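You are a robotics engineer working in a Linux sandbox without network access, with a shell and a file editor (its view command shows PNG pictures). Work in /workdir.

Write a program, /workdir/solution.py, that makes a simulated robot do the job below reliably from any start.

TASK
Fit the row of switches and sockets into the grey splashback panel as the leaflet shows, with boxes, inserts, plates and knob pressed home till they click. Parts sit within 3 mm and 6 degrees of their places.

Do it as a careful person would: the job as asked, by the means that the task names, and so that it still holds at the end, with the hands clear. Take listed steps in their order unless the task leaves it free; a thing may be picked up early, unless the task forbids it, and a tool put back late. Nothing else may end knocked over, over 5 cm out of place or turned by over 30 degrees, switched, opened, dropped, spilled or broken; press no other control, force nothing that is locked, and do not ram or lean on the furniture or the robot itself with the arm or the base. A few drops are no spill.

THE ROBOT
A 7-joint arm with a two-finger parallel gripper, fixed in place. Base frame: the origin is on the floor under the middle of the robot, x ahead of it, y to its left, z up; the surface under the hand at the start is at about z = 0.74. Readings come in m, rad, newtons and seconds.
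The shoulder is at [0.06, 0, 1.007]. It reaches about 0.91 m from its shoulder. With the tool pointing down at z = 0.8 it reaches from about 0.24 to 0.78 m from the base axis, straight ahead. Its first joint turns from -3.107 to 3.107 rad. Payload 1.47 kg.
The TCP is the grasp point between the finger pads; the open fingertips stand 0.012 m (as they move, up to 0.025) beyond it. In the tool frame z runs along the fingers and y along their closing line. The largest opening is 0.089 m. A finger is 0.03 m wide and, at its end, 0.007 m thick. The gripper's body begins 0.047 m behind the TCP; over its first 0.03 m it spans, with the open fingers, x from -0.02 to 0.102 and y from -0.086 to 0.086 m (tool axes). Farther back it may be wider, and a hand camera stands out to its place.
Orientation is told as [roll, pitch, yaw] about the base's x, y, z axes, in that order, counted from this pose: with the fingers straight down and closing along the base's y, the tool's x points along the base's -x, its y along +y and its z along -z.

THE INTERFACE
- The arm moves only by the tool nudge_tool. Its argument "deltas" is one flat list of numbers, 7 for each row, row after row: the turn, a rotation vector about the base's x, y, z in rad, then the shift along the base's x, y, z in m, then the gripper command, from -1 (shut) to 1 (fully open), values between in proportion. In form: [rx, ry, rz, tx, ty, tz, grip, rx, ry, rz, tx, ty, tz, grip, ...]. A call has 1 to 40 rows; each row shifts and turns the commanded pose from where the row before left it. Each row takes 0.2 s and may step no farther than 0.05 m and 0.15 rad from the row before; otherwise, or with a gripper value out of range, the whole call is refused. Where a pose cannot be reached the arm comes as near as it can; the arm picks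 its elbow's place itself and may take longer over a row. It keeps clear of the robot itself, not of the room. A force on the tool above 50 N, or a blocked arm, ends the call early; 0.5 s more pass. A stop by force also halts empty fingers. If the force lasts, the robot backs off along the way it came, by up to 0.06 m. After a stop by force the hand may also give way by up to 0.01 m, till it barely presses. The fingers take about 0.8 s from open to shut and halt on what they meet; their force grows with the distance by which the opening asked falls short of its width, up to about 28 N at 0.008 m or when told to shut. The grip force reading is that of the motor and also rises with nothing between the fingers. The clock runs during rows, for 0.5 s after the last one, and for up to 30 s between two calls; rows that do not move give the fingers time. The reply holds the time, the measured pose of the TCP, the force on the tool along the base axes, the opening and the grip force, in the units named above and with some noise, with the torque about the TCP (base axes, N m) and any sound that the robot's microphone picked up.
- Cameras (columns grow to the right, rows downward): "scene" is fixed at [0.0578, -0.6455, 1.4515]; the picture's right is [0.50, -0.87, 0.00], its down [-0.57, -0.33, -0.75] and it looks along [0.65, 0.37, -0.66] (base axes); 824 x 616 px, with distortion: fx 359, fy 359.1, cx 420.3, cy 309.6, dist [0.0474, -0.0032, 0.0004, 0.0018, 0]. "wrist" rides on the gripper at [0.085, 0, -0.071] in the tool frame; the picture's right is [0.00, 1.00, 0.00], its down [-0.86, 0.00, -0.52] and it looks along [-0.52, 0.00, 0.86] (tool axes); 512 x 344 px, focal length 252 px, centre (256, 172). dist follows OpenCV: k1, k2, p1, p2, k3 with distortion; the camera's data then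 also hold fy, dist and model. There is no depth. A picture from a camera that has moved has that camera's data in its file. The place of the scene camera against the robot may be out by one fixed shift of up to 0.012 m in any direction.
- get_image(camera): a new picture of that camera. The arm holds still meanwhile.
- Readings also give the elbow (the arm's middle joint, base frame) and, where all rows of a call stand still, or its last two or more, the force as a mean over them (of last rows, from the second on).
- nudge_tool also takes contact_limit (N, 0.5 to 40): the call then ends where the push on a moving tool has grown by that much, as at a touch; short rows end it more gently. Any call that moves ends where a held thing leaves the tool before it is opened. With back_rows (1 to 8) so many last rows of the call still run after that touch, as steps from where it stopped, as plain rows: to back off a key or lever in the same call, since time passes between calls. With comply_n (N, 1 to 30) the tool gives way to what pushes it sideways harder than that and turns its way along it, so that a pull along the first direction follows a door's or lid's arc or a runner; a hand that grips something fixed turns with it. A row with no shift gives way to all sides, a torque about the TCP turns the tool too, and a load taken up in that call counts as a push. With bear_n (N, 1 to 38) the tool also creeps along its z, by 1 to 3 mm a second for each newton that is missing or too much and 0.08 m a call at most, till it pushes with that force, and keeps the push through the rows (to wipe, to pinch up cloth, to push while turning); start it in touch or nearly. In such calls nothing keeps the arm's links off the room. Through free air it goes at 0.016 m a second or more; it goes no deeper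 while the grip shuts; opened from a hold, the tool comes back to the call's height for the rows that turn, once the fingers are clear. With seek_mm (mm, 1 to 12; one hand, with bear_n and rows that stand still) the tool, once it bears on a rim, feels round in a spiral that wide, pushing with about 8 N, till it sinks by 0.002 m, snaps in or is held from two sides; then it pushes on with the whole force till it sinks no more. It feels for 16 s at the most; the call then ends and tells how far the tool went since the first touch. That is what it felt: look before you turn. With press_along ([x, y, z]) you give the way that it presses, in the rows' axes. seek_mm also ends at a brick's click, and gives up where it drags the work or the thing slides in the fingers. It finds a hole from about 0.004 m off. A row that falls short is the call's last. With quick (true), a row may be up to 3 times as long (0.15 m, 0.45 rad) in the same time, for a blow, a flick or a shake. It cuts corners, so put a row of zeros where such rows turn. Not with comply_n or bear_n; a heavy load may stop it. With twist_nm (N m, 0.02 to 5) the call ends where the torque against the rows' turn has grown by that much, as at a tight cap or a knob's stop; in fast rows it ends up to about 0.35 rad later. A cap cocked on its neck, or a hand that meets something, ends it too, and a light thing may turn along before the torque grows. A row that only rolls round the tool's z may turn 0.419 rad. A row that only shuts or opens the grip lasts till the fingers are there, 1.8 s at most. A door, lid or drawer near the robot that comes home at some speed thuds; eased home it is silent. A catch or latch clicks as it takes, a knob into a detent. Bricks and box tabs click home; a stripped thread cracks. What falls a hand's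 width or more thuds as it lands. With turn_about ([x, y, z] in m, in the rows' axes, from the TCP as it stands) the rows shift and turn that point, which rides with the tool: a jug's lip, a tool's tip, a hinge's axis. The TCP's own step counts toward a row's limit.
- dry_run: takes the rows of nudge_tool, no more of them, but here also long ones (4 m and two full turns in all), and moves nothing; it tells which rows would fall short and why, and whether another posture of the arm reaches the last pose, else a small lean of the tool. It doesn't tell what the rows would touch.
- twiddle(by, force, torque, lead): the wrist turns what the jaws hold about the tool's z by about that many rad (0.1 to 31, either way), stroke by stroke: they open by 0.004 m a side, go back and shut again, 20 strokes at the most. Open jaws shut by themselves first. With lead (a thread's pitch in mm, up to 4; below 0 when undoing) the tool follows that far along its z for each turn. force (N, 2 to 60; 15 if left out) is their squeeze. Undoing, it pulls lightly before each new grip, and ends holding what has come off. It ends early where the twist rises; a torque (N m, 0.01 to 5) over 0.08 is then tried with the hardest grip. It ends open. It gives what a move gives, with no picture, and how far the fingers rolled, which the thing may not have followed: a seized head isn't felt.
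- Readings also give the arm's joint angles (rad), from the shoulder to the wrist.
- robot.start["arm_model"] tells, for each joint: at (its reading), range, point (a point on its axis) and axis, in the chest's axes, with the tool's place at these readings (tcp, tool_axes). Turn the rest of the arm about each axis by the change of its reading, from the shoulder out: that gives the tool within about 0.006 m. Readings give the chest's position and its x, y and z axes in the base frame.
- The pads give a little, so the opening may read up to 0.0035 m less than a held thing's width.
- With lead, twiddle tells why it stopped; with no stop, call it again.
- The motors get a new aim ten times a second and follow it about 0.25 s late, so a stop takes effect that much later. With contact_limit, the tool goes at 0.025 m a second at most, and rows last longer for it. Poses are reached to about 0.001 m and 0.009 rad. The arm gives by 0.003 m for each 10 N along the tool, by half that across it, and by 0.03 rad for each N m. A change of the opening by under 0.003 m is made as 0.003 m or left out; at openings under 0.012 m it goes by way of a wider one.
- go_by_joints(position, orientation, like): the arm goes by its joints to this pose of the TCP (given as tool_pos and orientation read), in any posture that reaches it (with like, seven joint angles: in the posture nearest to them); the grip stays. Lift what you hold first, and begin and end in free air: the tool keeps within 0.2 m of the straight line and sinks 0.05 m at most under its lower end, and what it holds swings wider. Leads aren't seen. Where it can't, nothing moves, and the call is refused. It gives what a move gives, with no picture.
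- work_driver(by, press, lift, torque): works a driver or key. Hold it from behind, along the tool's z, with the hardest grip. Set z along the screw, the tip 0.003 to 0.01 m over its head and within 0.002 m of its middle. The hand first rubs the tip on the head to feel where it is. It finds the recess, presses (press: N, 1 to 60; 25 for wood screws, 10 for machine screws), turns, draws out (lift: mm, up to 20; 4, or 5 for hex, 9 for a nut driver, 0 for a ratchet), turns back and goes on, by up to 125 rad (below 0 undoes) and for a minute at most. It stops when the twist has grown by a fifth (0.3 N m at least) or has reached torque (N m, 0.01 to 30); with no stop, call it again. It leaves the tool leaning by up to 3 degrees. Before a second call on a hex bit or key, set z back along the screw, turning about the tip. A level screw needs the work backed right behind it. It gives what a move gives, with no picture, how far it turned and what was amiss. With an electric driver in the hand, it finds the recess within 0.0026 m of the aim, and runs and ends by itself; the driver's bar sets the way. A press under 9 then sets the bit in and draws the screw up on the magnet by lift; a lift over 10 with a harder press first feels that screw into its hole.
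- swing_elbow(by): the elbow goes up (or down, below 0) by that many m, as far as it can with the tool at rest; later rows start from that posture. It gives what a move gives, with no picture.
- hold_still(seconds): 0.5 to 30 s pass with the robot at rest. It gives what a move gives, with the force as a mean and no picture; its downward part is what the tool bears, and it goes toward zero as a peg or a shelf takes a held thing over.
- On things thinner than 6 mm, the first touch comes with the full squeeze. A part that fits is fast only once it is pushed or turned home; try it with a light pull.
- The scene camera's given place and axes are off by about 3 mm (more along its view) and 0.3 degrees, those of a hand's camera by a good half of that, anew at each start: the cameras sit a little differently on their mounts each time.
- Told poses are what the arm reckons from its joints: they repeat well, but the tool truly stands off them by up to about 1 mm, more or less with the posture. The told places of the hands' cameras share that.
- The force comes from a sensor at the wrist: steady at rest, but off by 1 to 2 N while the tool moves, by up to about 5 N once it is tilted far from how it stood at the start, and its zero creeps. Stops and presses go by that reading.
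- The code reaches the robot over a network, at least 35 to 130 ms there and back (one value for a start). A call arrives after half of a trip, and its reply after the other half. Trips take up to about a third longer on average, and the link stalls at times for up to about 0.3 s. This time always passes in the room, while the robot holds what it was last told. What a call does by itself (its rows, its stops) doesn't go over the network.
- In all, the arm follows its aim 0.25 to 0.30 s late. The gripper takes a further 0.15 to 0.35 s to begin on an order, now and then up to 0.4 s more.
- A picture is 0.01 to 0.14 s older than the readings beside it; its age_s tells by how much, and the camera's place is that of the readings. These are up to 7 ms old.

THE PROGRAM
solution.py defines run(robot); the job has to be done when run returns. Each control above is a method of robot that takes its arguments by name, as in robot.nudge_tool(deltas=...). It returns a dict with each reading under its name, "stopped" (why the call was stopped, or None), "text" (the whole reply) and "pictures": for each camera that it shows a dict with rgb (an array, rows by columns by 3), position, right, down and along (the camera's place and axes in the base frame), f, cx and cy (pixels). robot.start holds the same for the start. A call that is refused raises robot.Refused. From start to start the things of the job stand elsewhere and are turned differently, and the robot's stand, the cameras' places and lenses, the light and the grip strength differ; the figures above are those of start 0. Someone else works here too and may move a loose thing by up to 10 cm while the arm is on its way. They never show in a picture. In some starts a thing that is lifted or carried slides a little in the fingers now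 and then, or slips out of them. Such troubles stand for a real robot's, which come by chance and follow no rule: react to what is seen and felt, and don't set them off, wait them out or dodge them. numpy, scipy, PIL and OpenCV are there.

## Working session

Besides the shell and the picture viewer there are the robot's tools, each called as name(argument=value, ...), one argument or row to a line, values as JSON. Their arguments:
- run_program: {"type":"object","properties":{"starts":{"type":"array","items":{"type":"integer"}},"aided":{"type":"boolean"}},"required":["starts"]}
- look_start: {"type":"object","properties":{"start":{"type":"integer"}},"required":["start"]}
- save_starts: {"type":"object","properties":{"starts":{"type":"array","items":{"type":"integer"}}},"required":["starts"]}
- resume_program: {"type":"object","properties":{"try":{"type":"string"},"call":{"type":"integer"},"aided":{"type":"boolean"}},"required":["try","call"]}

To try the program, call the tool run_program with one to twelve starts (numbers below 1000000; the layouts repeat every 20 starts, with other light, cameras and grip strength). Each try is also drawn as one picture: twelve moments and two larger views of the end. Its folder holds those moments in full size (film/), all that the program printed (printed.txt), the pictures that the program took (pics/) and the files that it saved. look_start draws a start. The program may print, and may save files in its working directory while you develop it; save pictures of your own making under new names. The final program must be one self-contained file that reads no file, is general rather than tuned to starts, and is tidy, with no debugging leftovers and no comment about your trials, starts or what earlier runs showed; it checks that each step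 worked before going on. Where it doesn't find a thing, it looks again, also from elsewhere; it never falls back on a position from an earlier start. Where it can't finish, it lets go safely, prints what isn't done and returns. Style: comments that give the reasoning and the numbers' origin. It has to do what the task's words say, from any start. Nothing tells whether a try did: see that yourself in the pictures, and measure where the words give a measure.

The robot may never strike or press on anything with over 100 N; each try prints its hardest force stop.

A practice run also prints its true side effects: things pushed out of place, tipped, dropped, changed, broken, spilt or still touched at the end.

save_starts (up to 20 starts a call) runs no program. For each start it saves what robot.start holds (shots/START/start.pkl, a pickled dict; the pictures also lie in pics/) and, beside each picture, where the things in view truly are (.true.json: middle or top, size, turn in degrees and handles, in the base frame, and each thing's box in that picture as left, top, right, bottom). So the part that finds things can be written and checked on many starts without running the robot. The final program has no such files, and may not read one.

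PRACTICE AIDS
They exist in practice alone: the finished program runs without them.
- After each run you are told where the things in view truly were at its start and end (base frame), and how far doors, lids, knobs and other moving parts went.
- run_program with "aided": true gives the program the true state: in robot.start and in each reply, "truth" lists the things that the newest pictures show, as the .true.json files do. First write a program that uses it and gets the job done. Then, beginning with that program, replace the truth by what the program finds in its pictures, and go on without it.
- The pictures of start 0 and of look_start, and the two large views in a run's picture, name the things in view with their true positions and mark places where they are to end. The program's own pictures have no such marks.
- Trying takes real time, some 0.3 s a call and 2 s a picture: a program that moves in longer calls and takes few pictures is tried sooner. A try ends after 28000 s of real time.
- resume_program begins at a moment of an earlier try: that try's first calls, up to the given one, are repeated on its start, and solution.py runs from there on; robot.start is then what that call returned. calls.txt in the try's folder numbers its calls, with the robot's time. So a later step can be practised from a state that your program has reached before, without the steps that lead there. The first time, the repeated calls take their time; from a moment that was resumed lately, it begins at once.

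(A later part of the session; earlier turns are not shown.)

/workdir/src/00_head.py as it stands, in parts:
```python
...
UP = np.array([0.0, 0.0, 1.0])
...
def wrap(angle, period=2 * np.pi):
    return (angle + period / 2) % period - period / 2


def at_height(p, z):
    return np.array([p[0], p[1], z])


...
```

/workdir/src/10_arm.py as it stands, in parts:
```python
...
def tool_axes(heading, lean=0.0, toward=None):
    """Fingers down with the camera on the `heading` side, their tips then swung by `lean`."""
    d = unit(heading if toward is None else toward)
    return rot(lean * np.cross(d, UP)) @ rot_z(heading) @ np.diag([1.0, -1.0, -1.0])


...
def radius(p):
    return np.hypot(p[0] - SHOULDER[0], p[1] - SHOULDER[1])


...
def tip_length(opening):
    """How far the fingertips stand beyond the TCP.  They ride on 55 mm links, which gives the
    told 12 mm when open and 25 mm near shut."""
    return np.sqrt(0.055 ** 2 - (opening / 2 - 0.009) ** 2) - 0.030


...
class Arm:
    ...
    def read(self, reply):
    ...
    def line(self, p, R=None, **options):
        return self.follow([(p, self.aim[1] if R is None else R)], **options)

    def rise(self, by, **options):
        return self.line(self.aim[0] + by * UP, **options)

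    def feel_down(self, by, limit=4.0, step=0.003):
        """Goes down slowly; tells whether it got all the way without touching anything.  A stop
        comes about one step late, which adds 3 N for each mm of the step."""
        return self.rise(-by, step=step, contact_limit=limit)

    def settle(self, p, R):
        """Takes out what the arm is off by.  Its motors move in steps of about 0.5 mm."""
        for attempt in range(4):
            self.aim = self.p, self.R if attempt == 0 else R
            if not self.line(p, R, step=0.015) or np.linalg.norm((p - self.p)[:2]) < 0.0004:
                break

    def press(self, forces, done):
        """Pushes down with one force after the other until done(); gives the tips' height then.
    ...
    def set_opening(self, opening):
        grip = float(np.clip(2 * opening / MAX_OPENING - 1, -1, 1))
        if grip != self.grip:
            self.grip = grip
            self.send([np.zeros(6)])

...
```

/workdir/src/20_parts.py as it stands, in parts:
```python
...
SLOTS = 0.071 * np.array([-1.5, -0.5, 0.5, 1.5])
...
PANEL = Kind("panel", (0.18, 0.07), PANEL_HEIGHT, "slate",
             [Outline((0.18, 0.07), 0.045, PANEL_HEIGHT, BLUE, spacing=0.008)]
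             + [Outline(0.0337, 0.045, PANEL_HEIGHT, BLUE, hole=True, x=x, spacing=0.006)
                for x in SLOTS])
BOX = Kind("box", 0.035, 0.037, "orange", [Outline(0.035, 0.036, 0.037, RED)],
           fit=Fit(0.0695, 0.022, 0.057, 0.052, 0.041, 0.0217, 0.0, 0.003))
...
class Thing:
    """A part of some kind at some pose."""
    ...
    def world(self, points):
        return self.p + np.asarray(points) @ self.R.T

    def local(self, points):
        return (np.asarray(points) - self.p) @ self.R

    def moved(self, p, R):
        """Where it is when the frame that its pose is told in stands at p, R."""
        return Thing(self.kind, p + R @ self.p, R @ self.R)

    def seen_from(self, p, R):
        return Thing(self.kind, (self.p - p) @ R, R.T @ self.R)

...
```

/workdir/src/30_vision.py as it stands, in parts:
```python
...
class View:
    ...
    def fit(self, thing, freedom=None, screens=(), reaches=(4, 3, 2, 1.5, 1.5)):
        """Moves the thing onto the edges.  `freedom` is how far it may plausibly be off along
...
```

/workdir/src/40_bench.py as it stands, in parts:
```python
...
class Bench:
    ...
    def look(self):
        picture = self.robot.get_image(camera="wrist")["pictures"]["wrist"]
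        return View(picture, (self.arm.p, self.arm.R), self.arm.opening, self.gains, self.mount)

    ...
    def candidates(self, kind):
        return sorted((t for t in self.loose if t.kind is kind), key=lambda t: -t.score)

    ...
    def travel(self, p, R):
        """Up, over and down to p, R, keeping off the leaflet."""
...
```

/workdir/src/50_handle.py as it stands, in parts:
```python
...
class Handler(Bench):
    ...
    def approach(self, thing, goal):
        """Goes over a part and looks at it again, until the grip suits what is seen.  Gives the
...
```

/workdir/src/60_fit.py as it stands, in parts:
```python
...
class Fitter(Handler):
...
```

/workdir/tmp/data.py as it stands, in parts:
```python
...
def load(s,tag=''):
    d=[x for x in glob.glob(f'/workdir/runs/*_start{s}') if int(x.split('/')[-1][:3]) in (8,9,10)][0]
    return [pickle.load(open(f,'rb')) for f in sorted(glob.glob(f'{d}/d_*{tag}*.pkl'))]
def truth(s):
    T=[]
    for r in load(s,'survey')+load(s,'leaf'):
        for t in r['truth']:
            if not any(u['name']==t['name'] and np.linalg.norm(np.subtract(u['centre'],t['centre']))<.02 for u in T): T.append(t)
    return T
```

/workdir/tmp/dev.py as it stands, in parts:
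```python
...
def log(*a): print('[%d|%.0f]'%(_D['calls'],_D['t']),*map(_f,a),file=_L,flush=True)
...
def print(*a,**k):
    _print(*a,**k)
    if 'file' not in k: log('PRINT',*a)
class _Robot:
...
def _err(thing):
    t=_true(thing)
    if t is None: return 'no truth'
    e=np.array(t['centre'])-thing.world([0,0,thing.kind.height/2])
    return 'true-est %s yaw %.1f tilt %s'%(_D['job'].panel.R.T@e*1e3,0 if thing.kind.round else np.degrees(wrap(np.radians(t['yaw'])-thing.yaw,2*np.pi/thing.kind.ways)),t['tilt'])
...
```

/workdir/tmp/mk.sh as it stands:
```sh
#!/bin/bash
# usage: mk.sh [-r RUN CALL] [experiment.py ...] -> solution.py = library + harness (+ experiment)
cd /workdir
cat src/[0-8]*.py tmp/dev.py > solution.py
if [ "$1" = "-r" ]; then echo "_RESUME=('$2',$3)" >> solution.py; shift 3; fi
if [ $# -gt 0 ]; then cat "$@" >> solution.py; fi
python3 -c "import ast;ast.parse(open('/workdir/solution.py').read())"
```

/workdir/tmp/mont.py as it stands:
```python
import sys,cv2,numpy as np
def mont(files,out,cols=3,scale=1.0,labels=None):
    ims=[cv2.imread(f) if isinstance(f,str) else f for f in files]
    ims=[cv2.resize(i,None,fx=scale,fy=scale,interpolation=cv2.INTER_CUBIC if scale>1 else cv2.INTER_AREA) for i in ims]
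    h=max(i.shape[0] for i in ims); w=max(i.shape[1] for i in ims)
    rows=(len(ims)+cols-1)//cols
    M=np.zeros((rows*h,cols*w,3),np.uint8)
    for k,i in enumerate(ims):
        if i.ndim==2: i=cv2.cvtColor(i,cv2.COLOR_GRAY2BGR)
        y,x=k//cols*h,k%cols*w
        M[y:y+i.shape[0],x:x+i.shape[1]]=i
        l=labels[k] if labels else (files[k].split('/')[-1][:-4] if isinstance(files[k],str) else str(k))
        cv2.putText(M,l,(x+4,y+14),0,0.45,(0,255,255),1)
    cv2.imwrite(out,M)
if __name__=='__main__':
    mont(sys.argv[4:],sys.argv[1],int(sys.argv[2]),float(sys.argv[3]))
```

View /workdir/tmp/a.png

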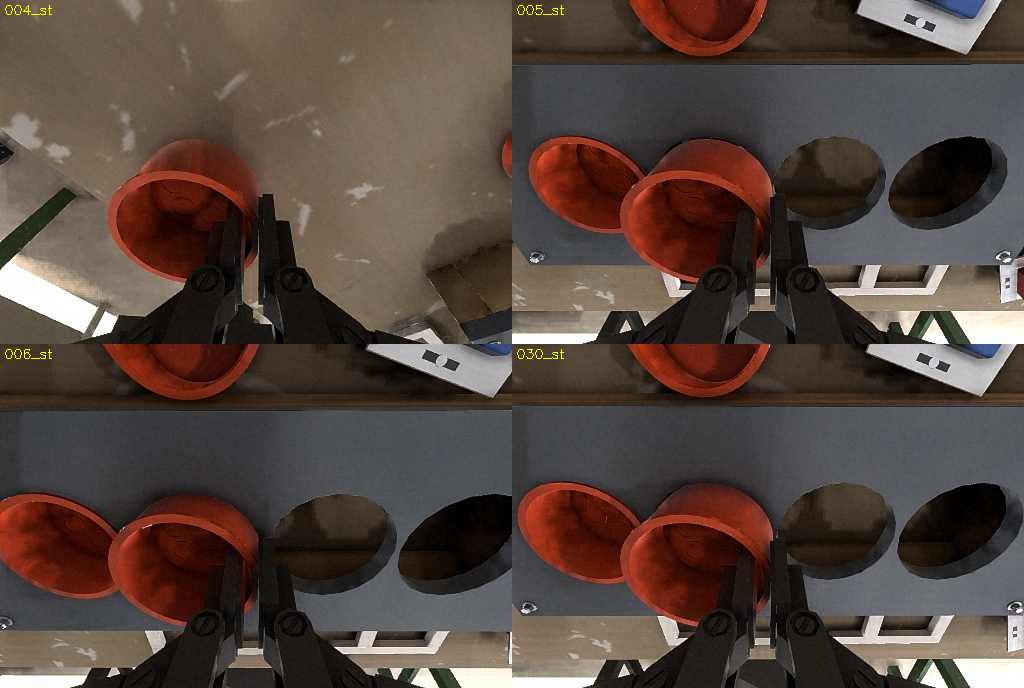

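```bash
cd /workdir && ls shots | head -30; python3 - <<'EOF'
import sys,glob,pickle,numpy as np
sys.path.insert(0,'tmp')
exec(open('tmp/t_util.py').read())
print(open('tmp/data.py').read())
EOF
```

```text
0
1
10
11
12
13
14
15
16
17
18
19
2
3
4
5
6
7
8
9
import glob,pickle,numpy as np
def starts(): return list(range(100,120))
def load(s,tag=''):
    d=[x for x in glob.glob(f'/workdir/runs/*_start{s}') if int(x.split('/')[-1][:3]) in (8,9,10)][0]
    return [pickle.load(open(f,'rb')) for f in sorted(glob.glob(f'{d}/d_*{tag}*.pkl'))]
def truth(s):
    T=[]
    for r in load(s,'survey')+load(s,'leaf'):
        for t in r['truth']:
            if not any(u['name']==t['name'] and np.linalg.norm(np.subtract(u['centre'],t['centre']))<.02 for u in T): T.append(t)
    return T
```

View /workdir/start0/pics/000_scene.png

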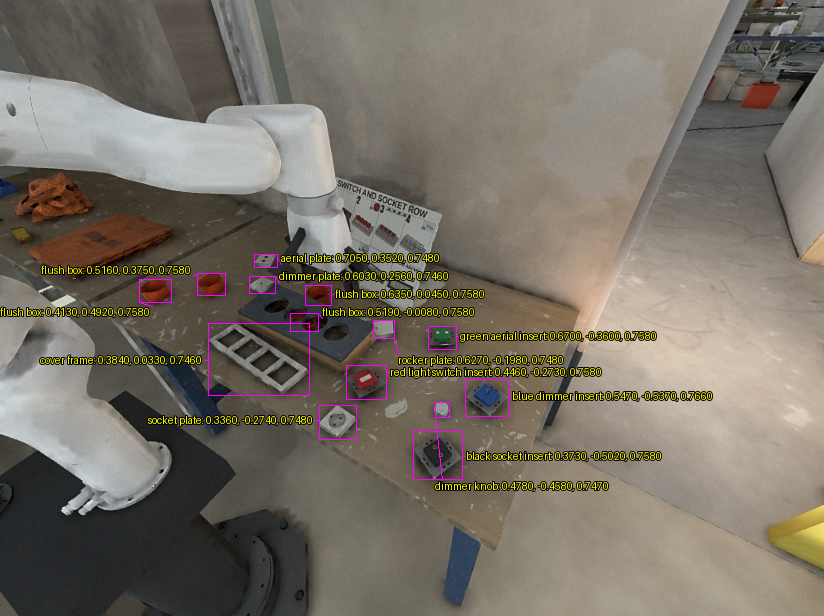

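```bash
cd /workdir && python3 - <<'EOF'
exec(open('tmp/t_util.py').read())
ims=[];lab=[]
cal=pickle.load(open('tmp/cal.pkl','rb'))
for s in (100,110,111,113,114,118):
    R=data.load(s)
    tags=[r.get('tag') for r in R]
    T=data.truth(s)
    c=cal[s]
    print(s,type(c),len(R))
    break
print(c)
print(sorted(glob.glob('runs/008_start100/d_*')))
EOF
```

```text
Traceback (most recent call last):
  File "<stdin>", line 3, in <module>
NameError: name 'pickle' is not defined. Did you forget to import 'pickle'?
```

```bash
cd /workdir && python3 - <<'EOF'
import pickle
exec(open('tmp/t_util.py').read())
cal=pickle.load(open('tmp/cal.pkl','rb'))
print(cal[100])
print([x.split('/')[-1] for x in sorted(glob.glob('runs/*_start100/d_*'))])
EOF
```

```text
(array([-0.,  0., -0., -0.,  0., -0.]), array([ 0.52, -0.02,  0.74]), array([[-0.,  1.,  0.],
       [-1., -0.,  0.],
       [ 0.,  0.,  1.]]))
['d_01_survey.pkl', 'd_02_survey.pkl', 'd_03_survey.pkl', 'd_04_survey.pkl', 'd_05_survey.pkl', 'd_06_leaf.pkl', 'd_07_cal.pkl', 'd_08_cal.pkl', 'd_09_cal.pkl', 'd_10_cal.pkl', 'd_11_cal.pkl', 'd_12_cal.pkl', 'd_13_hover_rocker_plate.pkl', 'd_14_hover_dimmer_plate.pkl', 'd_15_hover_cover_frame.pkl', 'd_16_hover_flush_box.pkl', 'd_17_hover_red_light_switch_insert.pkl', 'd_18_hover_black_socket_insert.pkl', 'd_19_hover_green_aerial_insert.pkl']
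```

```bash
cd /workdir && python3 - <<'EOF'
import pickle
exec(open('tmp/t_util.py').read())
cal=pickle.load(open('tmp/cal.pkl','rb'))
ims=[];lab=[]
for s in range(100,120):
    m,p,R=cal[s]; P=Thing(PANEL,p,R)
    for t in data.truth(s):
        q=P.local(t['centre'])
        if abs(q[0])<.2 and abs(q[1])<.09:
            print(s,t['name'],q*1e3,'yaw',np.degrees(wrap(np.radians(t['yaw'])-P.yaw)).round(),t['tilt'])
            r=data.load(s,'cal')[-1]
            ims.append(r['pic']['rgb'][:,:,::-1].copy()); lab.append(str(s))
mont(ims,'tmp/a.png',2,1.2,lab)
EOF
```

```text
100 flush box [-11.84   0.68  18.  ] yaw -32.0 0
110 socket plate [-60.22   8.21   8.  ] yaw 118.0 0
111 dimmer plate [-79.51   6.69   6.  ] yaw 98.0 0
113 socket plate [41.63  1.63  8.  ] yaw -162.0 0
114 dimmer plate [-112.32    1.28    6.  ] yaw -141.0 0
118 dimmer plate [49.11 -8.13  6.  ] yaw 80.0 0
```

View /workdir/tmp/a.png

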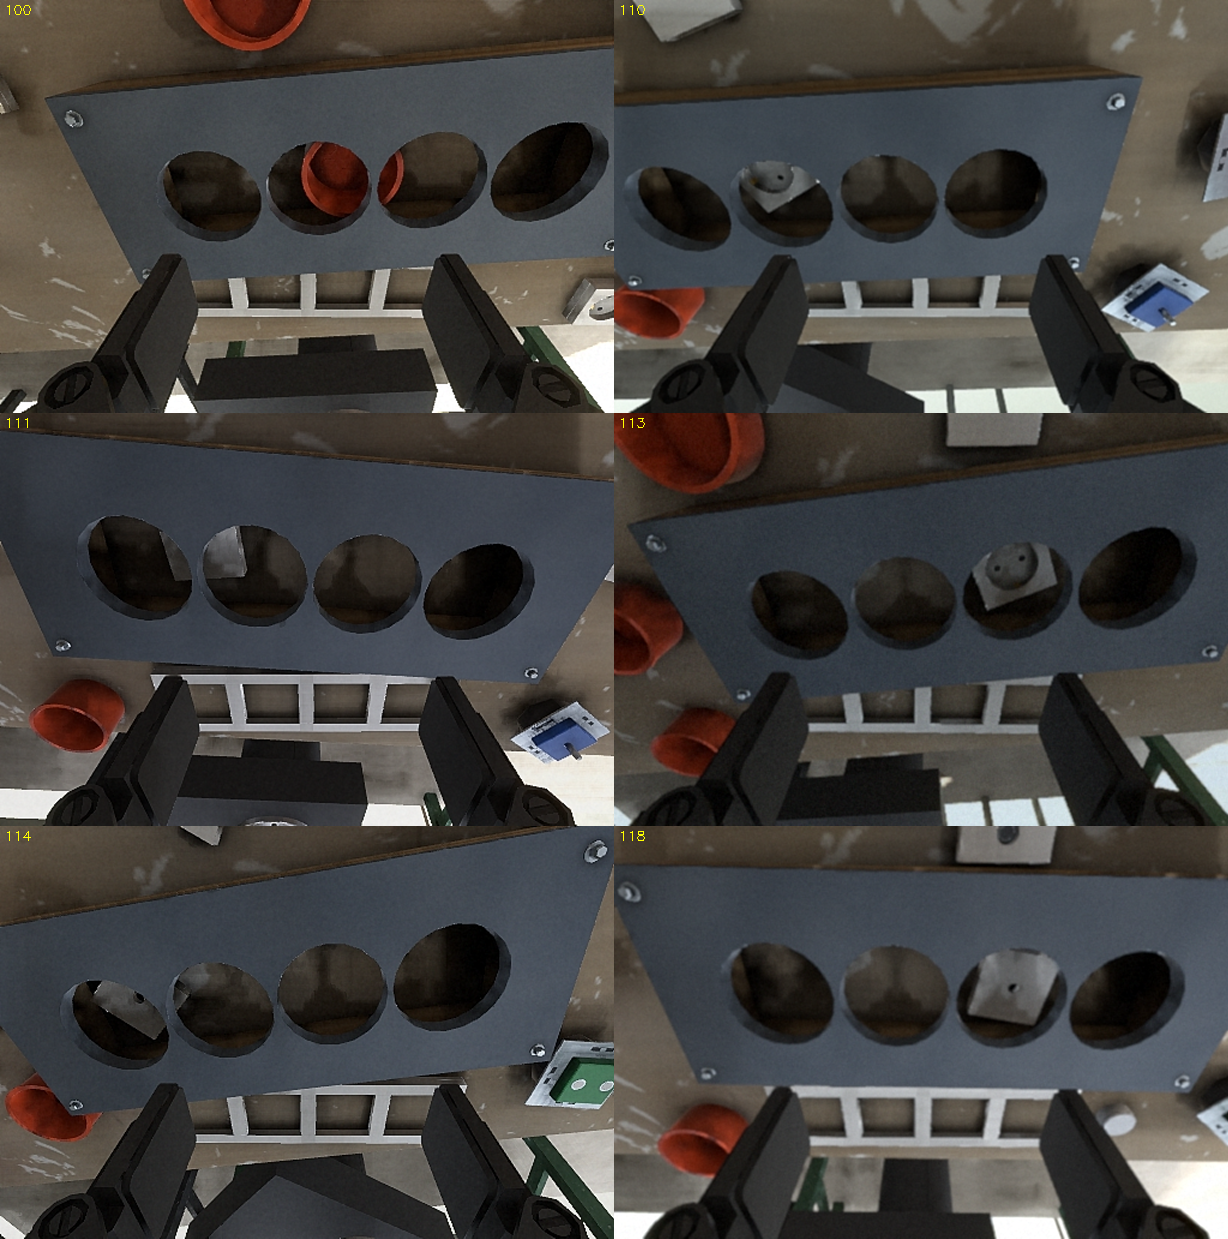

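```bash
cd /workdir && cat > tmp/e1.py <<'EOF'
def run(robot):
    j=Fitter(_Robot(robot)); arm=j.arm
    goal=Thing(BOX,j.panel.world([SLOTS[1],0,BOX.fit.seat]),j.panel.R)
    t=min(j.candidates(BOX)[:3],key=lambda t:radius(t.p))
    t,g=j.approach(t,goal)
    arm.set_opening(0.026)
    j.travel(t.p+(0.05+tip_length(0.03))*UP,g.R)
    def st(tag,look=True):
        if look: j.look()
        b=j.held.moved(arm.p,arm.R) if j.held else t
        log(tag,'foot',goal.local(b.p)*1e3,'tip',(arm.tip_height-b.p[2])*1e3,'open',arm.opening*1e3,'F',arm.force,_err(b),arm.reply['stopped'] and 'STOP')
    arm.feel_down(0.052); st('in')
    for o in (0.030,0.034,0.038,0.042):
        arm.set_opening(o); st('open %.3f'%o)
    arm.feel_down(0.004,limit=6,step=0.001); st('floor')
    j.held=t.seen_from(arm.p,arm.R); j.held.p[:2]=0; j.check_hold=lambda:None
    arm.rise(0.03,step=0.005); st('lifted')
    R=tool_axes(j.panel.yaw+np.pi/2)
    seated=goal.p-R@j.held.p; above=seated+0.0393*UP
    j.travel(above,R); st('above')
    for d in [(0,0),(0,1),(0,-1),(0,2),(2,0),(0,-2),(-2,0),(1.5,1.5),(0,3),(3,0)]:
        arm.settle(above+j.panel.R@np.r_[d,0]*1e-3,R)
        arm.feel_down(0.016,limit=4,step=0.001); st('down %s'%(d,))
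        arm.line(at_height(arm.p,above[2]),R,step=0.005); st('   up')
    arm.settle(above,R)
    arm.feel_down(0.042,limit=5,step=0.002); st('seat')
    arm.press((22,30,38),lambda:arm.clicks>=2); st('pressed')
    arm.set_opening(0.026); arm.rise(0.06); st('released')
EOF
tmp/mk.sh -r 024_start124 66 tmp/e1.py
```

```text
(no output)
```

resume_program(
  try="024_start124",
  call=66,
  aided=true,
)

```text
start 124: the program ran to its end; ended at 230 s after 96 calls; force stops 0; side effects: none; picture: runs/030_start124/film.png
truly, at the start (base frame, m): cover frame middle [0.309, 0.232, 0.746], turned -44.0 degrees; flush box middle [0.431, 0.452, 0.758], turned 41.0 degrees; flush box middle [0.006, 0.522, 0.758], turned 167.0 degrees; flush box middle [0.229, 0.567, 0.758], turned -75.0 degrees; flush box middle [0.103, 0.44, 0.758], turned 126.0 degrees; red light switch insert middle [0.478, 0.082, 0.758], turned -19.0 degrees; blue dimmer insert middle [0.524, 0.37, 0.766], turned -62.0 degrees; black socket insert middle [0.749, 0.044, 0.758], turned 39.0 degrees; green aerial insert middle [0.536, -0.021, 0.758], turned -94.0 degrees; rocker plate middle [0.644, 0.102, 0.748], turned -32.0 degrees; dimmer plate middle [0.379, 0.545, 0.746], turned -37.0 degrees; socket plate middle [0.7, 0.187, 0.748], turned -150.0 degrees; aerial plate middle [0.179, 0.691, 0.748], turned -104.0 degrees; leaflet middle [0.545, 0.644, 0.873], turned -47.0 degrees
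truly, at the end (base frame, m): cover frame middle [0.309, 0.232, 0.746], turned -44.0 degrees; flush box middle [0.431, 0.452, 0.758], turned 41.0 degrees; flush box middle [0.355, 0.377, 0.78], turned 118.0 degrees; flush box middle [0.229, 0.567, 0.758], turned -75.0 degrees; flush box middle [0.305, 0.427, 0.78], turned 90.0 degrees; red light switch insert middle [0.478, 0.082, 0.758], turned -19.0 degrees; blue dimmer insert middle [0.524, 0.37, 0.766], turned -62.0 degrees; green aerial insert middle [0.536, -0.021, 0.758], turned -94.0 degrees; dimmer plate middle [0.379, 0.545, 0.746], turned -37.0 degrees; aerial plate middle [0.179, 0.691, 0.748], turned -104.0 degrees; leaflet middle [0.545, 0.644, 0.873], turned -47.0 degrees
```

```bash
cd /workdir && tmp/L 030 . 400
```

```text
[67|120] RESYNC [-1.2 -2.2 -8.6] [ 5.7 -2.8 -0. ] [0.5 0.1 0.4] {}
[69|122] approach #1 box score 1.00 true-est [-0.1 -0.9 -0.5] yaw 0.0 tilt 0 r 0.53 lean 0.00 twist -0.00 open 86 upright 3.1s
[73|131] in foot [-349.2 -145.4  -21.7] tip 3.0866 open 25.5000 F [ 0.4 -0.3  1.3] true-est [-0.9 -0.2 -0.5] yaw 0.0 tilt 0 STOP
[75|132] open 0.030 foot [-349.2 -145.4  -21.7] tip 3.2653 open 29.6000 F [0.3 0.1 0.6] true-est [-0.9 -0.2 -0.5] yaw 0.0 tilt 0 None
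[77|134] open 0.034 foot [-349.2 -145.4  -21.7] tip 3.3683 open 31.4000 F [0.4 0.  0.6] true-est [-0.2  0.5  0.5] yaw 0.0 tilt 0 None
[79|139] open 0.038 foot [-349.2 -145.4  -21.7] tip 3.3683 open 31.4000 F [0.3 0.1 0.6] true-est [-0.2  0.5  0.5] yaw 0.0 tilt 0 None
[81|145] open 0.042 foot [-349.2 -145.4  -21.7] tip 3.4657 open 32.9000 F [0.4 0.2 0.8] true-est [-0.2  0.5  0.5] yaw 0.0 tilt 0 None
[83|147] floor foot [-349.2 -145.4  -21.7] tip 3.4657 open 32.9000 F [0.4 0.1 1. ] true-est [-0.2  0.5  0.5] yaw 0.0 tilt 0 STOP
[85|149] lifted foot [-348.9 -145.1    8.1] tip 3.4687 open 32.9000 F [0.3 0.  0.2] true-est [-0.4  0.3 -0.3] yaw 0.0 tilt 0 None
[87|154] above foot [ 0.3 -0.3 39.3] tip 3.4687 open 32.9000 F [0.4 0.2 0.3] true-est [-0.8 -0.2 -0.5] yaw 0.0 tilt 0 None
[93|162] down (0, 0) foot [ 0.4 -0.5 23.2] tip 3.4687 open 32.9000 F [-0.1  0.3  0.4] true-est [-1.  -0.1 -0.4] yaw 0.0 tilt 0 None
[95|164]    up foot [ 1.2 -0.5 40. ] tip 3.4687 open 32.9000 F [ 0.6  0.1 -0.1] true-est [-0.4 -0.  -0.2] yaw 0.0 tilt 0 None
[100|169] down (0, 1) foot [ 0.4  0.5 32.9] tip 3.4964 open 33.3000 F [0.2 0.  0.2] true-est [-0.9  0.2 -0.1] yaw 0.0 tilt 1 STOP
[102|170]    up foot [ 0.5  1.1 39.4] tip 3.4687 open 32.9000 F [0.3 0.1 0.2] true-est [-0.5  0.4 -0.6] yaw 0.0 tilt 0 None
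[108|178] down (0, -1) foot [ 0.1 -0.6 24.2] tip 3.4964 open 33.3000 F [0.5 0.2 0.2] true-est [-0.5 -0.1 -0.4] yaw 0.0 tilt 1 None
[110|179]    up foot [ 0.5 -0.6 40.1] tip 3.4964 open 33.3000 F [0.4 0.  0.1] true-est [-0.3  0.6 -0.3] yaw 0.0 tilt 1 None
[113|183] down (0, 2) foot [-0.1  1.7 34.5] tip 3.4965 open 33.3000 F [ 0.3 -0.2  0.2] true-est [-0.5  0.5  0.3] yaw 0.0 tilt 1 STOP
[115|184]    up foot [-0.1  1.8 39.8] tip 3.4964 open 33.3000 F [ 0.5  0.  -0.1] true-est [-0.6  0.4 -0. ] yaw 0.0 tilt 0 None
[119|188] down (2, 0) foot [ 0.5 -0.6 32.5] tip 3.4687 open 32.9000 F [-0.8  0.6  0.6] true-est [-0.3  0.6  0.3] yaw 0.0 tilt 1 STOP
[120|189] RESYNC [ 1.4 -1.4  0.9] [-3.5  3.5 -2.3] [0.4 0.2 0.1] {}
[121|189]    up foot [ 2.3 -0.3 40.2] tip 3.4964 open 33.3000 F [0.4 0.2 0.1] true-est [-0.1 -0.2 -0.4] yaw 0.0 tilt 1 None
[125|194] down (0, -2) foot [ 0.5 -1.1 28.8] tip 3.4964 open 33.3000 F [1.1 1.2 0.6] true-est [-0.2 -0.3 -0. ] yaw 0.0 tilt 1 STOP
[127|196]    up foot [ 0.3 -2.3 39.9] tip 3.4964 open 33.3000 F [0.4 0.1 0. ] true-est [-0.2  0.9 -0.1] yaw 0.0 tilt 0 None
[133|202] down (-2, 0) foot [-1.1  0.1 33.1] tip 3.5249 open 33.7000 F [ 1.  -0.9  0.6] true-est [-0.1  0.  -0.3] yaw 0.0 tilt 1 STOP
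[135|203]    up foot [-2.4 -0.  39.3] tip 3.4964 open 33.3000 F [0.5 0.  0. ] true-est [-0.3  0.2 -0.5] yaw 0.0 tilt 1 None
[141|209] down (1.5, 1.5) foot [ 0.2  1.3 33.9] tip 3.4964 open 33.3000 F [ 0.4 -0.2  0.3] true-est [-0.   0.1 -0.1] yaw 0.0 tilt 1 STOP
[143|210]    up foot [ 1.   1.8 39.6] tip 3.4964 open 33.3000 F [ 0.6  0.1 -0.1] true-est [-0.1  0.3 -0.8] yaw 0.0 tilt 1 None
[146|214] down (0, 3) foot [-0.4  2.9 34.9] tip 3.5248 open 33.7000 F [ 0.2 -0.5  1.6] true-est [-0.9  0.1 -0.1] yaw 0.0 tilt 1 STOP
[148|215]    up foot [-0.3  2.8 39.2] tip 3.4964 open 33.3000 F [0.7 0.1 0.2] true-est [-0.2  0.7 -0.4] yaw 0.0 tilt 1 None
[151|218] down (3, 0) foot [ 2.8  0.1 35.2] tip 3.4964 open 33.3000 F [ 0.4 -0.2  1. ] true-est [-0.5  0.6 -0.4] yaw 0.0 tilt 1 STOP
[153|219]    up foot [ 3.2 -0.5 39.4] tip 3.4965 open 33.3000 F [0.6 0.  0.1] true-est [-0.3  0.6 -0.6] yaw 0.0 tilt 1 None
[156|225] seat foot [-0.7  1.   2.1] tip 3.5468 open 34.0000 F [ 0.5 -0.1  1.2] true-est [-0.6 -0.9 -0.3] yaw 0.0 tilt 1 STOP
[157|227]     bear 22 0.7657 [-2.9 -3.8 22.3]
[159|228] pressed foot [-0.5  0.8  0.3] tip 3.6946 open 35.9000 F [-0.7 -1.  11.5] true-est [-0.1 -1.2 -0.5] yaw 0.0 tilt 0 None
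[161|230] RESYNC [-1.7 -2.  -6. ] [12. -5. -6.] [ 0.8 -0.5  0.4] {}
[162|230] released foot [-0.2 -2.1 54.3] tip 3.0898 open 25.5000 F [ 0.8 -0.5  0.4] true-est [ -0.4   1.5 -54.5] yaw 0.0 tilt 0 None
```

```bash
cd /workdir && python3 - <<'EOF'
import pickle
exec(open('tmp/t_util.py').read())
for run in ('024_start123','024_start122','023_start116'):
    print(run)
    for f in sorted(glob.glob(f'runs/{run}/d_*.pkl')):
        r=pickle.load(open(f,'rb'))
        if len(r['fitted'])<9 or r['tag']!='measure_held': continue
        P=Thing(PANEL,*r['panel']); out=[]
        for t in r['truth']:
            q=P.local(t['centre'])
            if abs(q[0])<.15 and abs(q[1])<.01:
                x=0 if 'frame' in t['name'] else SLOTS[np.argmin(abs(SLOTS-q[0]))]
                out.append('%s(%.1f %.1f %.1f|%.1f)'%(t['name'][:5],(q[0]-x)*1e3,q[1]*1e3,q[2]*1e3,np.degrees(wrap(np.radians(t['yaw'])-P.yaw,np.pi/2))))
        print(f[-22:-17],' '.join(out))
print(r['truth'][0])
EOF
```

```text
024_start123
d_037 cover(0.3 -0.9 63.0|-0.1) flush(0.7 -0.7 40.0|12.9) flush(0.4 -0.8 40.0|-25.1) flush(0.1 -0.9 40.0|-18.1) flush(-0.1 -1.1 40.0|6.9) red l(0.7 -0.7 53.0|-0.1) blue (-1.0 -0.8 61.0|-0.1) black(1.6 -0.9 53.0|-0.1) green(-0.1 -1.1 53.0|-0.1)
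d_039 cover(0.3 -0.9 63.0|-0.1) flush(0.7 -0.7 40.0|12.9) flush(0.4 -0.8 40.0|-25.1) flush(0.1 -0.9 40.0|-18.1) flush(-0.1 -1.1 40.0|6.9) red l(0.7 -0.7 53.0|-0.1) blue (-1.0 -0.8 61.0|-0.1) black(1.6 -0.9 53.0|-0.1) green(-0.1 -1.1 53.0|-0.1) rocke(0.7 -0.7 72.0|-0.1)
d_041 cover(-0.4 -0.2 63.0|-0.1) flush(0.7 -0.7 40.0|12.9) flush(0.4 -0.8 40.0|-25.1) flush(0.1 -0.9 40.0|-18.1) flush(-0.1 -1.1 40.0|6.9) red l(0.7 -0.7 53.0|-0.1) blue (-1.0 -0.8 61.0|-0.1) black(1.6 -0.9 53.0|-0.1) green(-0.1 -1.1 53.0|-0.1) rocke(0.7 -0.7 72.0|-0.1)
d_044 cover(-0.4 -0.2 63.0|-0.1) flush(0.7 -0.7 40.0|12.9) flush(0.4 -0.8 40.0|-25.1) flush(0.1 -0.9 40.0|-18.1) flush(-0.1 -1.1 40.0|6.9) red l(0.7 -0.7 53.0|-0.1) blue (-1.0 -0.8 61.0|-0.1) black(1.6 -0.9 53.0|-0.1) green(-0.1 -1.1 53.0|-0.1) rocke(0.7 -0.7 72.0|-0.1) dimme(-1.0 -0.8 70.0|-0.1)
d_046 cover(-0.4 -0.2 63.0|-0.1) flush(0.7 -0.7 40.0|12.9) flush(0.4 -0.8 40.0|-25.1) flush(0.1 -0.9 40.0|-18.1) flush(-0.1 -1.1 40.0|6.9) red l(0.7 -0.7 53.0|-0.1) blue (-1.0 -0.8 61.0|-0.1) black(1.6 -0.9 53.0|-0.1) green(-0.1 -1.1 53.0|-0.1) rocke(0.7 -0.7 72.0|-0.1) dimme(-1.0 -0.8 70.0|-0.1)
d_048 cover(-0.4 -0.2 63.0|-0.1) flush(0.7 -0.7 40.0|12.9) flush(0.4 -0.8 40.0|-25.1) flush(0.1 -0.9 40.0|-18.1) flush(-0.1 -1.1 40.0|6.9) red l(0.7 -0.7 53.0|-0.1) blue (-1.0 -0.8 61.0|-0.1) black(1.6 -0.9 53.0|-0.1) green(-0.1 -1.1 53.0|-0.1) rocke(0.7 -0.7 72.0|-0.1) dimme(-1.0 -0.8 70.0|-0.1)
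d_050 cover(-0.4 -0.2 63.0|-0.1) flush(0.7 -0.7 40.0|12.9) flush(0.4 -0.8 40.0|-25.1) flush(0.1 -0.9 40.0|-18.1) flush(-0.1 -1.1 40.0|6.9) red l(0.7 -0.7 53.0|-0.1) blue (-1.0 -0.8 61.0|-0.1) black(1.6 -0.9 53.0|-0.1) green(-0.1 -1.1 53.0|-0.1) rocke(0.7 -0.7 72.0|-0.1) dimme(-1.0 -0.8 70.0|-0.1)
d_052 cover(-0.4 -0.2 63.0|-0.1) flush(0.7 -0.7 40.0|12.9) flush(0.4 -0.8 40.0|-25.1) flush(0.1 -0.9 40.0|-18.1) flush(-0.1 -1.1 40.0|6.9) red l(0.7 -0.7 53.0|-0.1) blue (-1.0 -0.8 61.0|-0.1) black(1.6 -0.9 53.0|-0.1) green(-0.1 -1.1 53.0|-0.1) rocke(0.7 -0.7 72.0|-0.1) dimme(-1.0 -0.8 70.0|-0.1)
d_054 cover(-0.4 -0.2 63.0|-0.1) flush(0.7 -0.7 40.0|12.9) flush(0.4 -0.8 40.0|-25.1) flush(0.1 -0.9 40.0|-18.1) flush(-0.1 -1.1 40.0|6.9) red l(0.7 -0.7 53.0|-0.1) blue (-1.0 -0.8 61.0|-0.1) black(1.6 -0.9 53.0|-0.1) green(-0.1 -1.1 53.0|-0.1) rocke(0.7 -0.7 72.0|-0.1) dimme(-1.0 -0.8 70.0|-0.1)
024_start122
d_037 cover(-1.1 -0.8 63.0|-0.0) flush(-0.3 -0.1 40.0|-13.0) flush(0.0 -0.1 40.0|-44.0) flush(-0.1 -0.9 40.0|9.0) flush(0.2 -0.8 40.0|-13.0) red l(0.0 -0.1 53.0|-0.0) blue (-1.0 -0.8 61.0|-0.0) black(0.2 -0.8 53.0|-0.0) green(-0.1 -0.9 53.0|-0.0)
d_039 cover(0.3 -2.2 65.0|-1.0) flush(-0.3 -0.1 40.0|-13.0) flush(0.0 -0.1 40.0|-44.0) flush(-0.1 -0.9 40.0|9.0) flush(0.2 -0.8 40.0|-13.0) red l(0.0 -0.1 53.0|-0.0) blue (-1.0 -0.8 61.0|-0.0) black(0.2 -0.8 53.0|-0.0) green(-0.1 -0.9 53.0|-0.0) rocke(0.0 -0.1 72.0|-1.0)
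d_040 cover(0.3 -2.2 65.0|-1.0) flush(-0.3 -0.1 40.0|-13.0) flush(0.0 -0.1 40.0|-44.0) flush(-0.1 -0.9 40.0|9.0) flush(0.2 -0.8 40.0|-13.0) red l(0.0 -0.1 53.0|-0.0) blue (-0.3 -1.5 61.0|-1.0) black(0.2 -0.8 53.0|-0.0) green(-0.1 -0.9 53.0|-0.0) rocke(0.0 -0.1 72.0|-1.0)
d_042 cover(1.0 -1.5 65.0|-1.0) flush(-0.3 -0.1 40.0|-13.0) flush(0.0 -0.1 40.0|-44.0) flush(-0.1 -0.9 40.0|9.0) flush(0.2 -0.8 40.0|-13.0) red l(0.0 -0.1 53.0|-0.0) blue (-0.3 -1.5 61.0|-1.0) black(0.2 -0.8 53.0|-0.0) green(-0.1 -0.9 53.0|-0.0) rocke(0.0 -0.1 72.0|-1.0)
d_045 cover(-0.4 -1.5 65.0|-1.0) flush(-0.3 -0.1 40.0|-13.0) flush(0.0 -0.1 40.0|-44.0) flush(-0.1 -0.9 40.0|9.0) flush(0.2 -0.8 40.0|-13.0) red l(0.0 -0.1 53.0|-0.0) blue (-0.3 -1.5 61.0|-1.0) black(0.2 -0.8 53.0|-0.0) green(-0.1 -0.9 53.0|-0.0) rocke(0.0 -0.1 72.0|-1.0) dimme(-0.3 -1.5 70.0|-1.0)
d_046 cover(-0.4 -1.5 65.0|-1.0) flush(-0.3 -0.1 40.0|-13.0) flush(0.0 -0.1 40.0|-44.0) flush(-0.1 -0.9 40.0|9.0) flush(0.2 -0.8 40.0|-13.0) red l(0.0 -0.1 53.0|-0.0) blue (-0.3 -1.5 61.0|-1.0) black(0.2 -0.8 53.0|-0.0) green(-0.1 -0.9 53.0|-0.0) rocke(0.0 -0.1 72.0|-1.0) dimme(-0.3 -1.5 70.0|-1.0)
d_048 cover(-0.4 -1.5 65.0|-1.0) flush(-0.3 -0.1 40.0|-13.0) flush(0.0 -0.1 40.0|-44.0) flush(-0.1 -0.9 40.0|9.0) flush(0.2 -0.8 40.0|-13.0) red l(0.0 -0.1 53.0|-0.0) blue (-0.3 -1.5 61.0|-1.0) black(0.2 -0.8 53.0|-0.0) green(-0.1 -0.9 53.0|-0.0) rocke(0.0 -0.1 72.0|-1.0) dimme(-0.3 -1.5 70.0|-1.0)
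d_049 cover(-0.4 -1.5 65.0|-1.0) flush(-0.3 -0.1 40.0|-13.0) flush(0.0 -0.1 40.0|-44.0) flush(-0.1 -0.9 40.0|9.0) flush(0.2 -0.8 40.0|-13.0) red l(0.0 -0.1 53.0|-0.0) blue (-0.3 -1.5 61.0|-1.0) black(0.2 -0.8 53.0|-0.0) green(-0.1 -0.9 53.0|-0.0) rocke(0.0 -0.1 72.0|-1.0) dimme(-0.3 -1.5 70.0|-1.0)
d_051 cover(-0.4 -2.9 65.0|-1.0) flush(-0.3 -0.1 40.0|-13.0) flush(0.0 -0.1 40.0|-44.0) flush(-0.1 -0.9 40.0|9.0) flush(0.2 -0.8 40.0|-13.0) red l(0.0 -0.1 53.0|-0.0) blue (-0.3 -1.5 61.0|-1.0) black(0.2 -0.8 53.0|-0.0) green(-0.1 -0.9 53.0|-0.0) rocke(0.0 -0.1 72.0|-1.0) dimme(-0.3 -1.5 70.0|-1.0)
d_052 cover(0.3 -2.2 65.0|-1.0) flush(-0.3 -0.1 40.0|-13.0) flush(0.0 -0.1 40.0|-44.0) flush(-0.1 -0.9 40.0|9.0) flush(0.2 -0.8 40.0|-13.0) red l(0.0 -0.1 53.0|-0.0) blue (-0.3 -1.5 61.0|-1.0) black(0.2 -0.8 53.0|-0.0) green(-0.1 -0.9 53.0|-0.0) rocke(0.0 -0.1 72.0|-1.0) dimme(-0.3 -1.5 70.0|-1.0)
d_054 cover(-1.1 -2.2 65.0|-1.0) flush(-0.3 -0.1 40.0|-13.0) flush(0.0 -0.1 40.0|-44.0) flush(-0.1 -0.9 40.0|9.0) flush(0.2 -0.8 40.0|-13.0) red l(0.0 -0.1 53.0|-0.0) blue (-0.3 -1.5 61.0|-1.0) black(0.2 -0.8 53.0|-0.0) green(-0.1 -0.9 53.0|-0.0) rocke(0.0 -0.1 72.0|-1.0) dimme(-0.3 -1.5 70.0|-1.0)
d_055 cover(0.3 -2.2 65.0|-1.0) flush(-0.3 -0.1 40.0|-13.0) flush(0.0 -0.1 40.0|-44.0) flush(-0.1 -0.9 40.0|9.0) flush(0.2 -0.8 40.0|-13.0) red l(0.0 -0.1 53.0|-0.0) blue (-0.3 -1.5 61.0|-1.0) black(0.2 -0.8 53.0|-0.0) green(-0.1 -0.9 53.0|-0.0) rocke(0.0 -0.1 72.0|-1.0) dimme(-0.3 -1.5 70.0|-1.0)
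d_057 cover(-0.4 -1.5 65.0|-1.0) flush(-0.3 -0.1 40.0|-13.0) flush(0.0 -0.1 40.0|-44.0) flush(-0.1 -0.9 40.0|9.0) flush(0.2 -0.8 40.0|-13.0) red l(0.0 -0.1 53.0|-0.0) blue (-0.3 -1.5 61.0|-1.0) black(0.2 -0.8 53.0|-0.0) green(-0.1 -0.9 53.0|-0.0) rocke(0.0 -0.1 72.0|-1.0) dimme(-0.3 -1.5 70.0|-1.0)
d_058 cover(-0.4 -1.5 66.0|-0.0) flush(-0.3 -0.1 40.0|-13.0) flush(0.0 -0.1 40.0|-44.0) flush(-0.1 -0.9 40.0|9.0) flush(0.2 -0.8 40.0|-13.0) red l(0.0 -0.1 53.0|-0.0) blue (-0.3 -1.5 61.0|-1.0) black(0.2 -0.8 53.0|-0.0) green(-0.1 -0.9 53.0|-0.0) rocke(0.0 -0.1 72.0|-1.0) dimme(-0.3 -1.5 70.0|-1.0)
d_060 cover(0.3 -0.8 66.0|-0.0) flush(-0.3 -0.1 40.0|-13.0) flush(0.0 -0.1 40.0|-44.0) flush(-0.1 -0.9 40.0|9.0) flush(0.2 -0.8 40.0|-13.0) red l(0.0 -0.1 53.0|-0.0) blue (-0.3 -1.5 61.0|-1.0) black(0.2 -0.8 53.0|-0.0) green(-0.1 -0.9 53.0|-0.0) rocke(0.0 -0.1 72.0|-1.0) dimme(-0.3 -1.5 70.0|-1.0)
d_062 cover(0.3 -0.8 63.0|-0.0) flush(-0.3 -0.1 40.0|-13.0) flush(0.0 -0.1 40.0|-44.0) flush(-0.1 -0.9 40.0|9.0) flush(0.2 -0.8 40.0|-13.0) red l(0.0 -0.1 53.0|-0.0) blue (-0.3 -1.5 61.0|-1.0) black(0.2 -0.8 53.0|-0.0) green(-0.1 -0.9 53.0|-0.0) rocke(0.0 -0.1 72.0|-1.0) dimme(-0.3 -1.5 70.0|-0.0) socke(0.2 -0.8 72.0|-0.0)
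d_064 cover(0.3 -0.8 63.0|-0.0) flush(-0.3 -0.1 40.0|-13.0) flush(0.0 -0.1 40.0|-44.0) flush(-0.1 -0.9 40.0|9.0) flush(0.2 -0.8 40.0|-13.0) red l(0.0 -0.1 53.0|-0.0) blue (-0.3 -1.5 61.0|-1.0) black(0.2 -0.8 53.0|-0.0) green(-0.1 -0.9 53.0|-0.0) rocke(0.0 -0.1 72.0|-1.0) dimme(-0.3 -1.5 70.0|-0.0) socke(0.2 -0.8 72.0|-0.0)
d_066 cover(0.3 -0.8 63.0|-0.0) flush(-0.3 -0.1 40.0|-13.0) flush(0.0 -0.1 40.0|-44.0) flush(-0.1 -0.9 40.0|9.0) flush(0.2 -0.8 40.0|-13.0) red l(0.0 -0.1 53.0|-0.0) blue (-0.3 -1.5 61.0|-1.0) black(0.2 -0.8 53.0|-0.0) green(-0.1 -0.9 53.0|-0.0) rocke(0.0 -0.1 72.0|-1.0) dimme(-0.3 -1.5 70.0|-0.0) socke(0.2 -0.8 72.0|-0.0) aeria(-0.1 -0.9 72.0|-0.0)
023_start116
d_003 cover(-0.5 1.2 62.8|-0.0) flush(0.0 0.3 39.8|17.0) flush(-1.0 0.2 39.8|44.0) flush(-1.0 0.2 39.8|-17.0) flush(0.0 0.2 39.8|-32.0) red l(0.0 0.3 52.8|-0.0) blue (-1.0 0.2 60.8|-0.0) black(0.0 0.2 52.8|-0.0) green(0.0 0.2 52.8|-0.0)
d_005 cover(-0.5 1.2 62.8|-0.0) flush(0.0 0.3 39.8|17.0) flush(-1.0 0.2 39.8|44.0) flush(-1.0 0.2 39.8|-17.0) flush(0.0 0.2 39.8|-32.0) red l(-1.0 0.3 52.8|-0.0) blue (-1.0 0.2 60.8|-0.0) black(0.0 0.2 52.8|-0.0) green(-1.0 0.2 52.8|-0.0) rocke(-1.0 0.3 71.8|-0.0)
d_007 cover(-0.5 0.2 62.8|-0.0) flush(0.0 0.3 39.8|17.0) flush(-1.0 0.2 39.8|44.0) flush(-1.0 0.2 39.8|-17.0) flush(0.0 0.2 39.8|-32.0) red l(-1.0 0.3 52.8|-0.0) blue (-1.0 0.2 60.8|-0.0) black(0.0 0.2 52.8|-0.0) green(-1.0 0.2 52.8|-0.0) rocke(-1.0 0.3 71.8|-0.0) dimme(-1.0 0.2 69.8|-0.0)
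d_009 cover(-0.5 0.2 62.8|-0.0) flush(0.0 0.3 39.8|17.0) flush(-1.0 0.2 39.8|44.0) flush(-1.0 0.2 39.8|-17.0) flush(0.0 0.2 39.8|-32.0) red l(-1.0 0.3 52.8|-0.0) blue (0.0 0.2 60.8|-0.0) black(-1.0 0.2 52.8|-0.0) green(0.0 0.2 52.8|-0.0) rocke(-1.0 0.3 71.8|-0.0) dimme(0.0 0.2 69.8|-0.0) socke(-1.0 0.2 71.8|-0.0)
d_011 cover(-0.5 0.2 62.8|-0.0) flush(0.0 0.3 39.8|17.0) flush(-1.0 0.2 39.8|44.0) flush(-1.0 0.2 39.8|-17.0) flush(0.0 0.2 39.8|-32.0) red l(-1.0 0.3 52.8|-0.0) blue (0.0 0.2 60.8|-0.0) black(-1.0 0.2 52.8|-0.0) green(0.0 0.2 52.8|-0.0) rocke(-1.0 0.3 71.8|-0.0) dimme(0.0 0.2 69.8|-0.0) socke(-1.0 0.2 71.8|-0.0) aeria(0.0 0.2 71.8|-0.0)
{'name': 'cover frame', 'centre': [0.568, -0.02, 0.803], 'size': [0.295, 0.082, 0.012], 'yaw': -90.0, 'tilt': 0, 'foot_top_z': [0.797, 0.809]}
```

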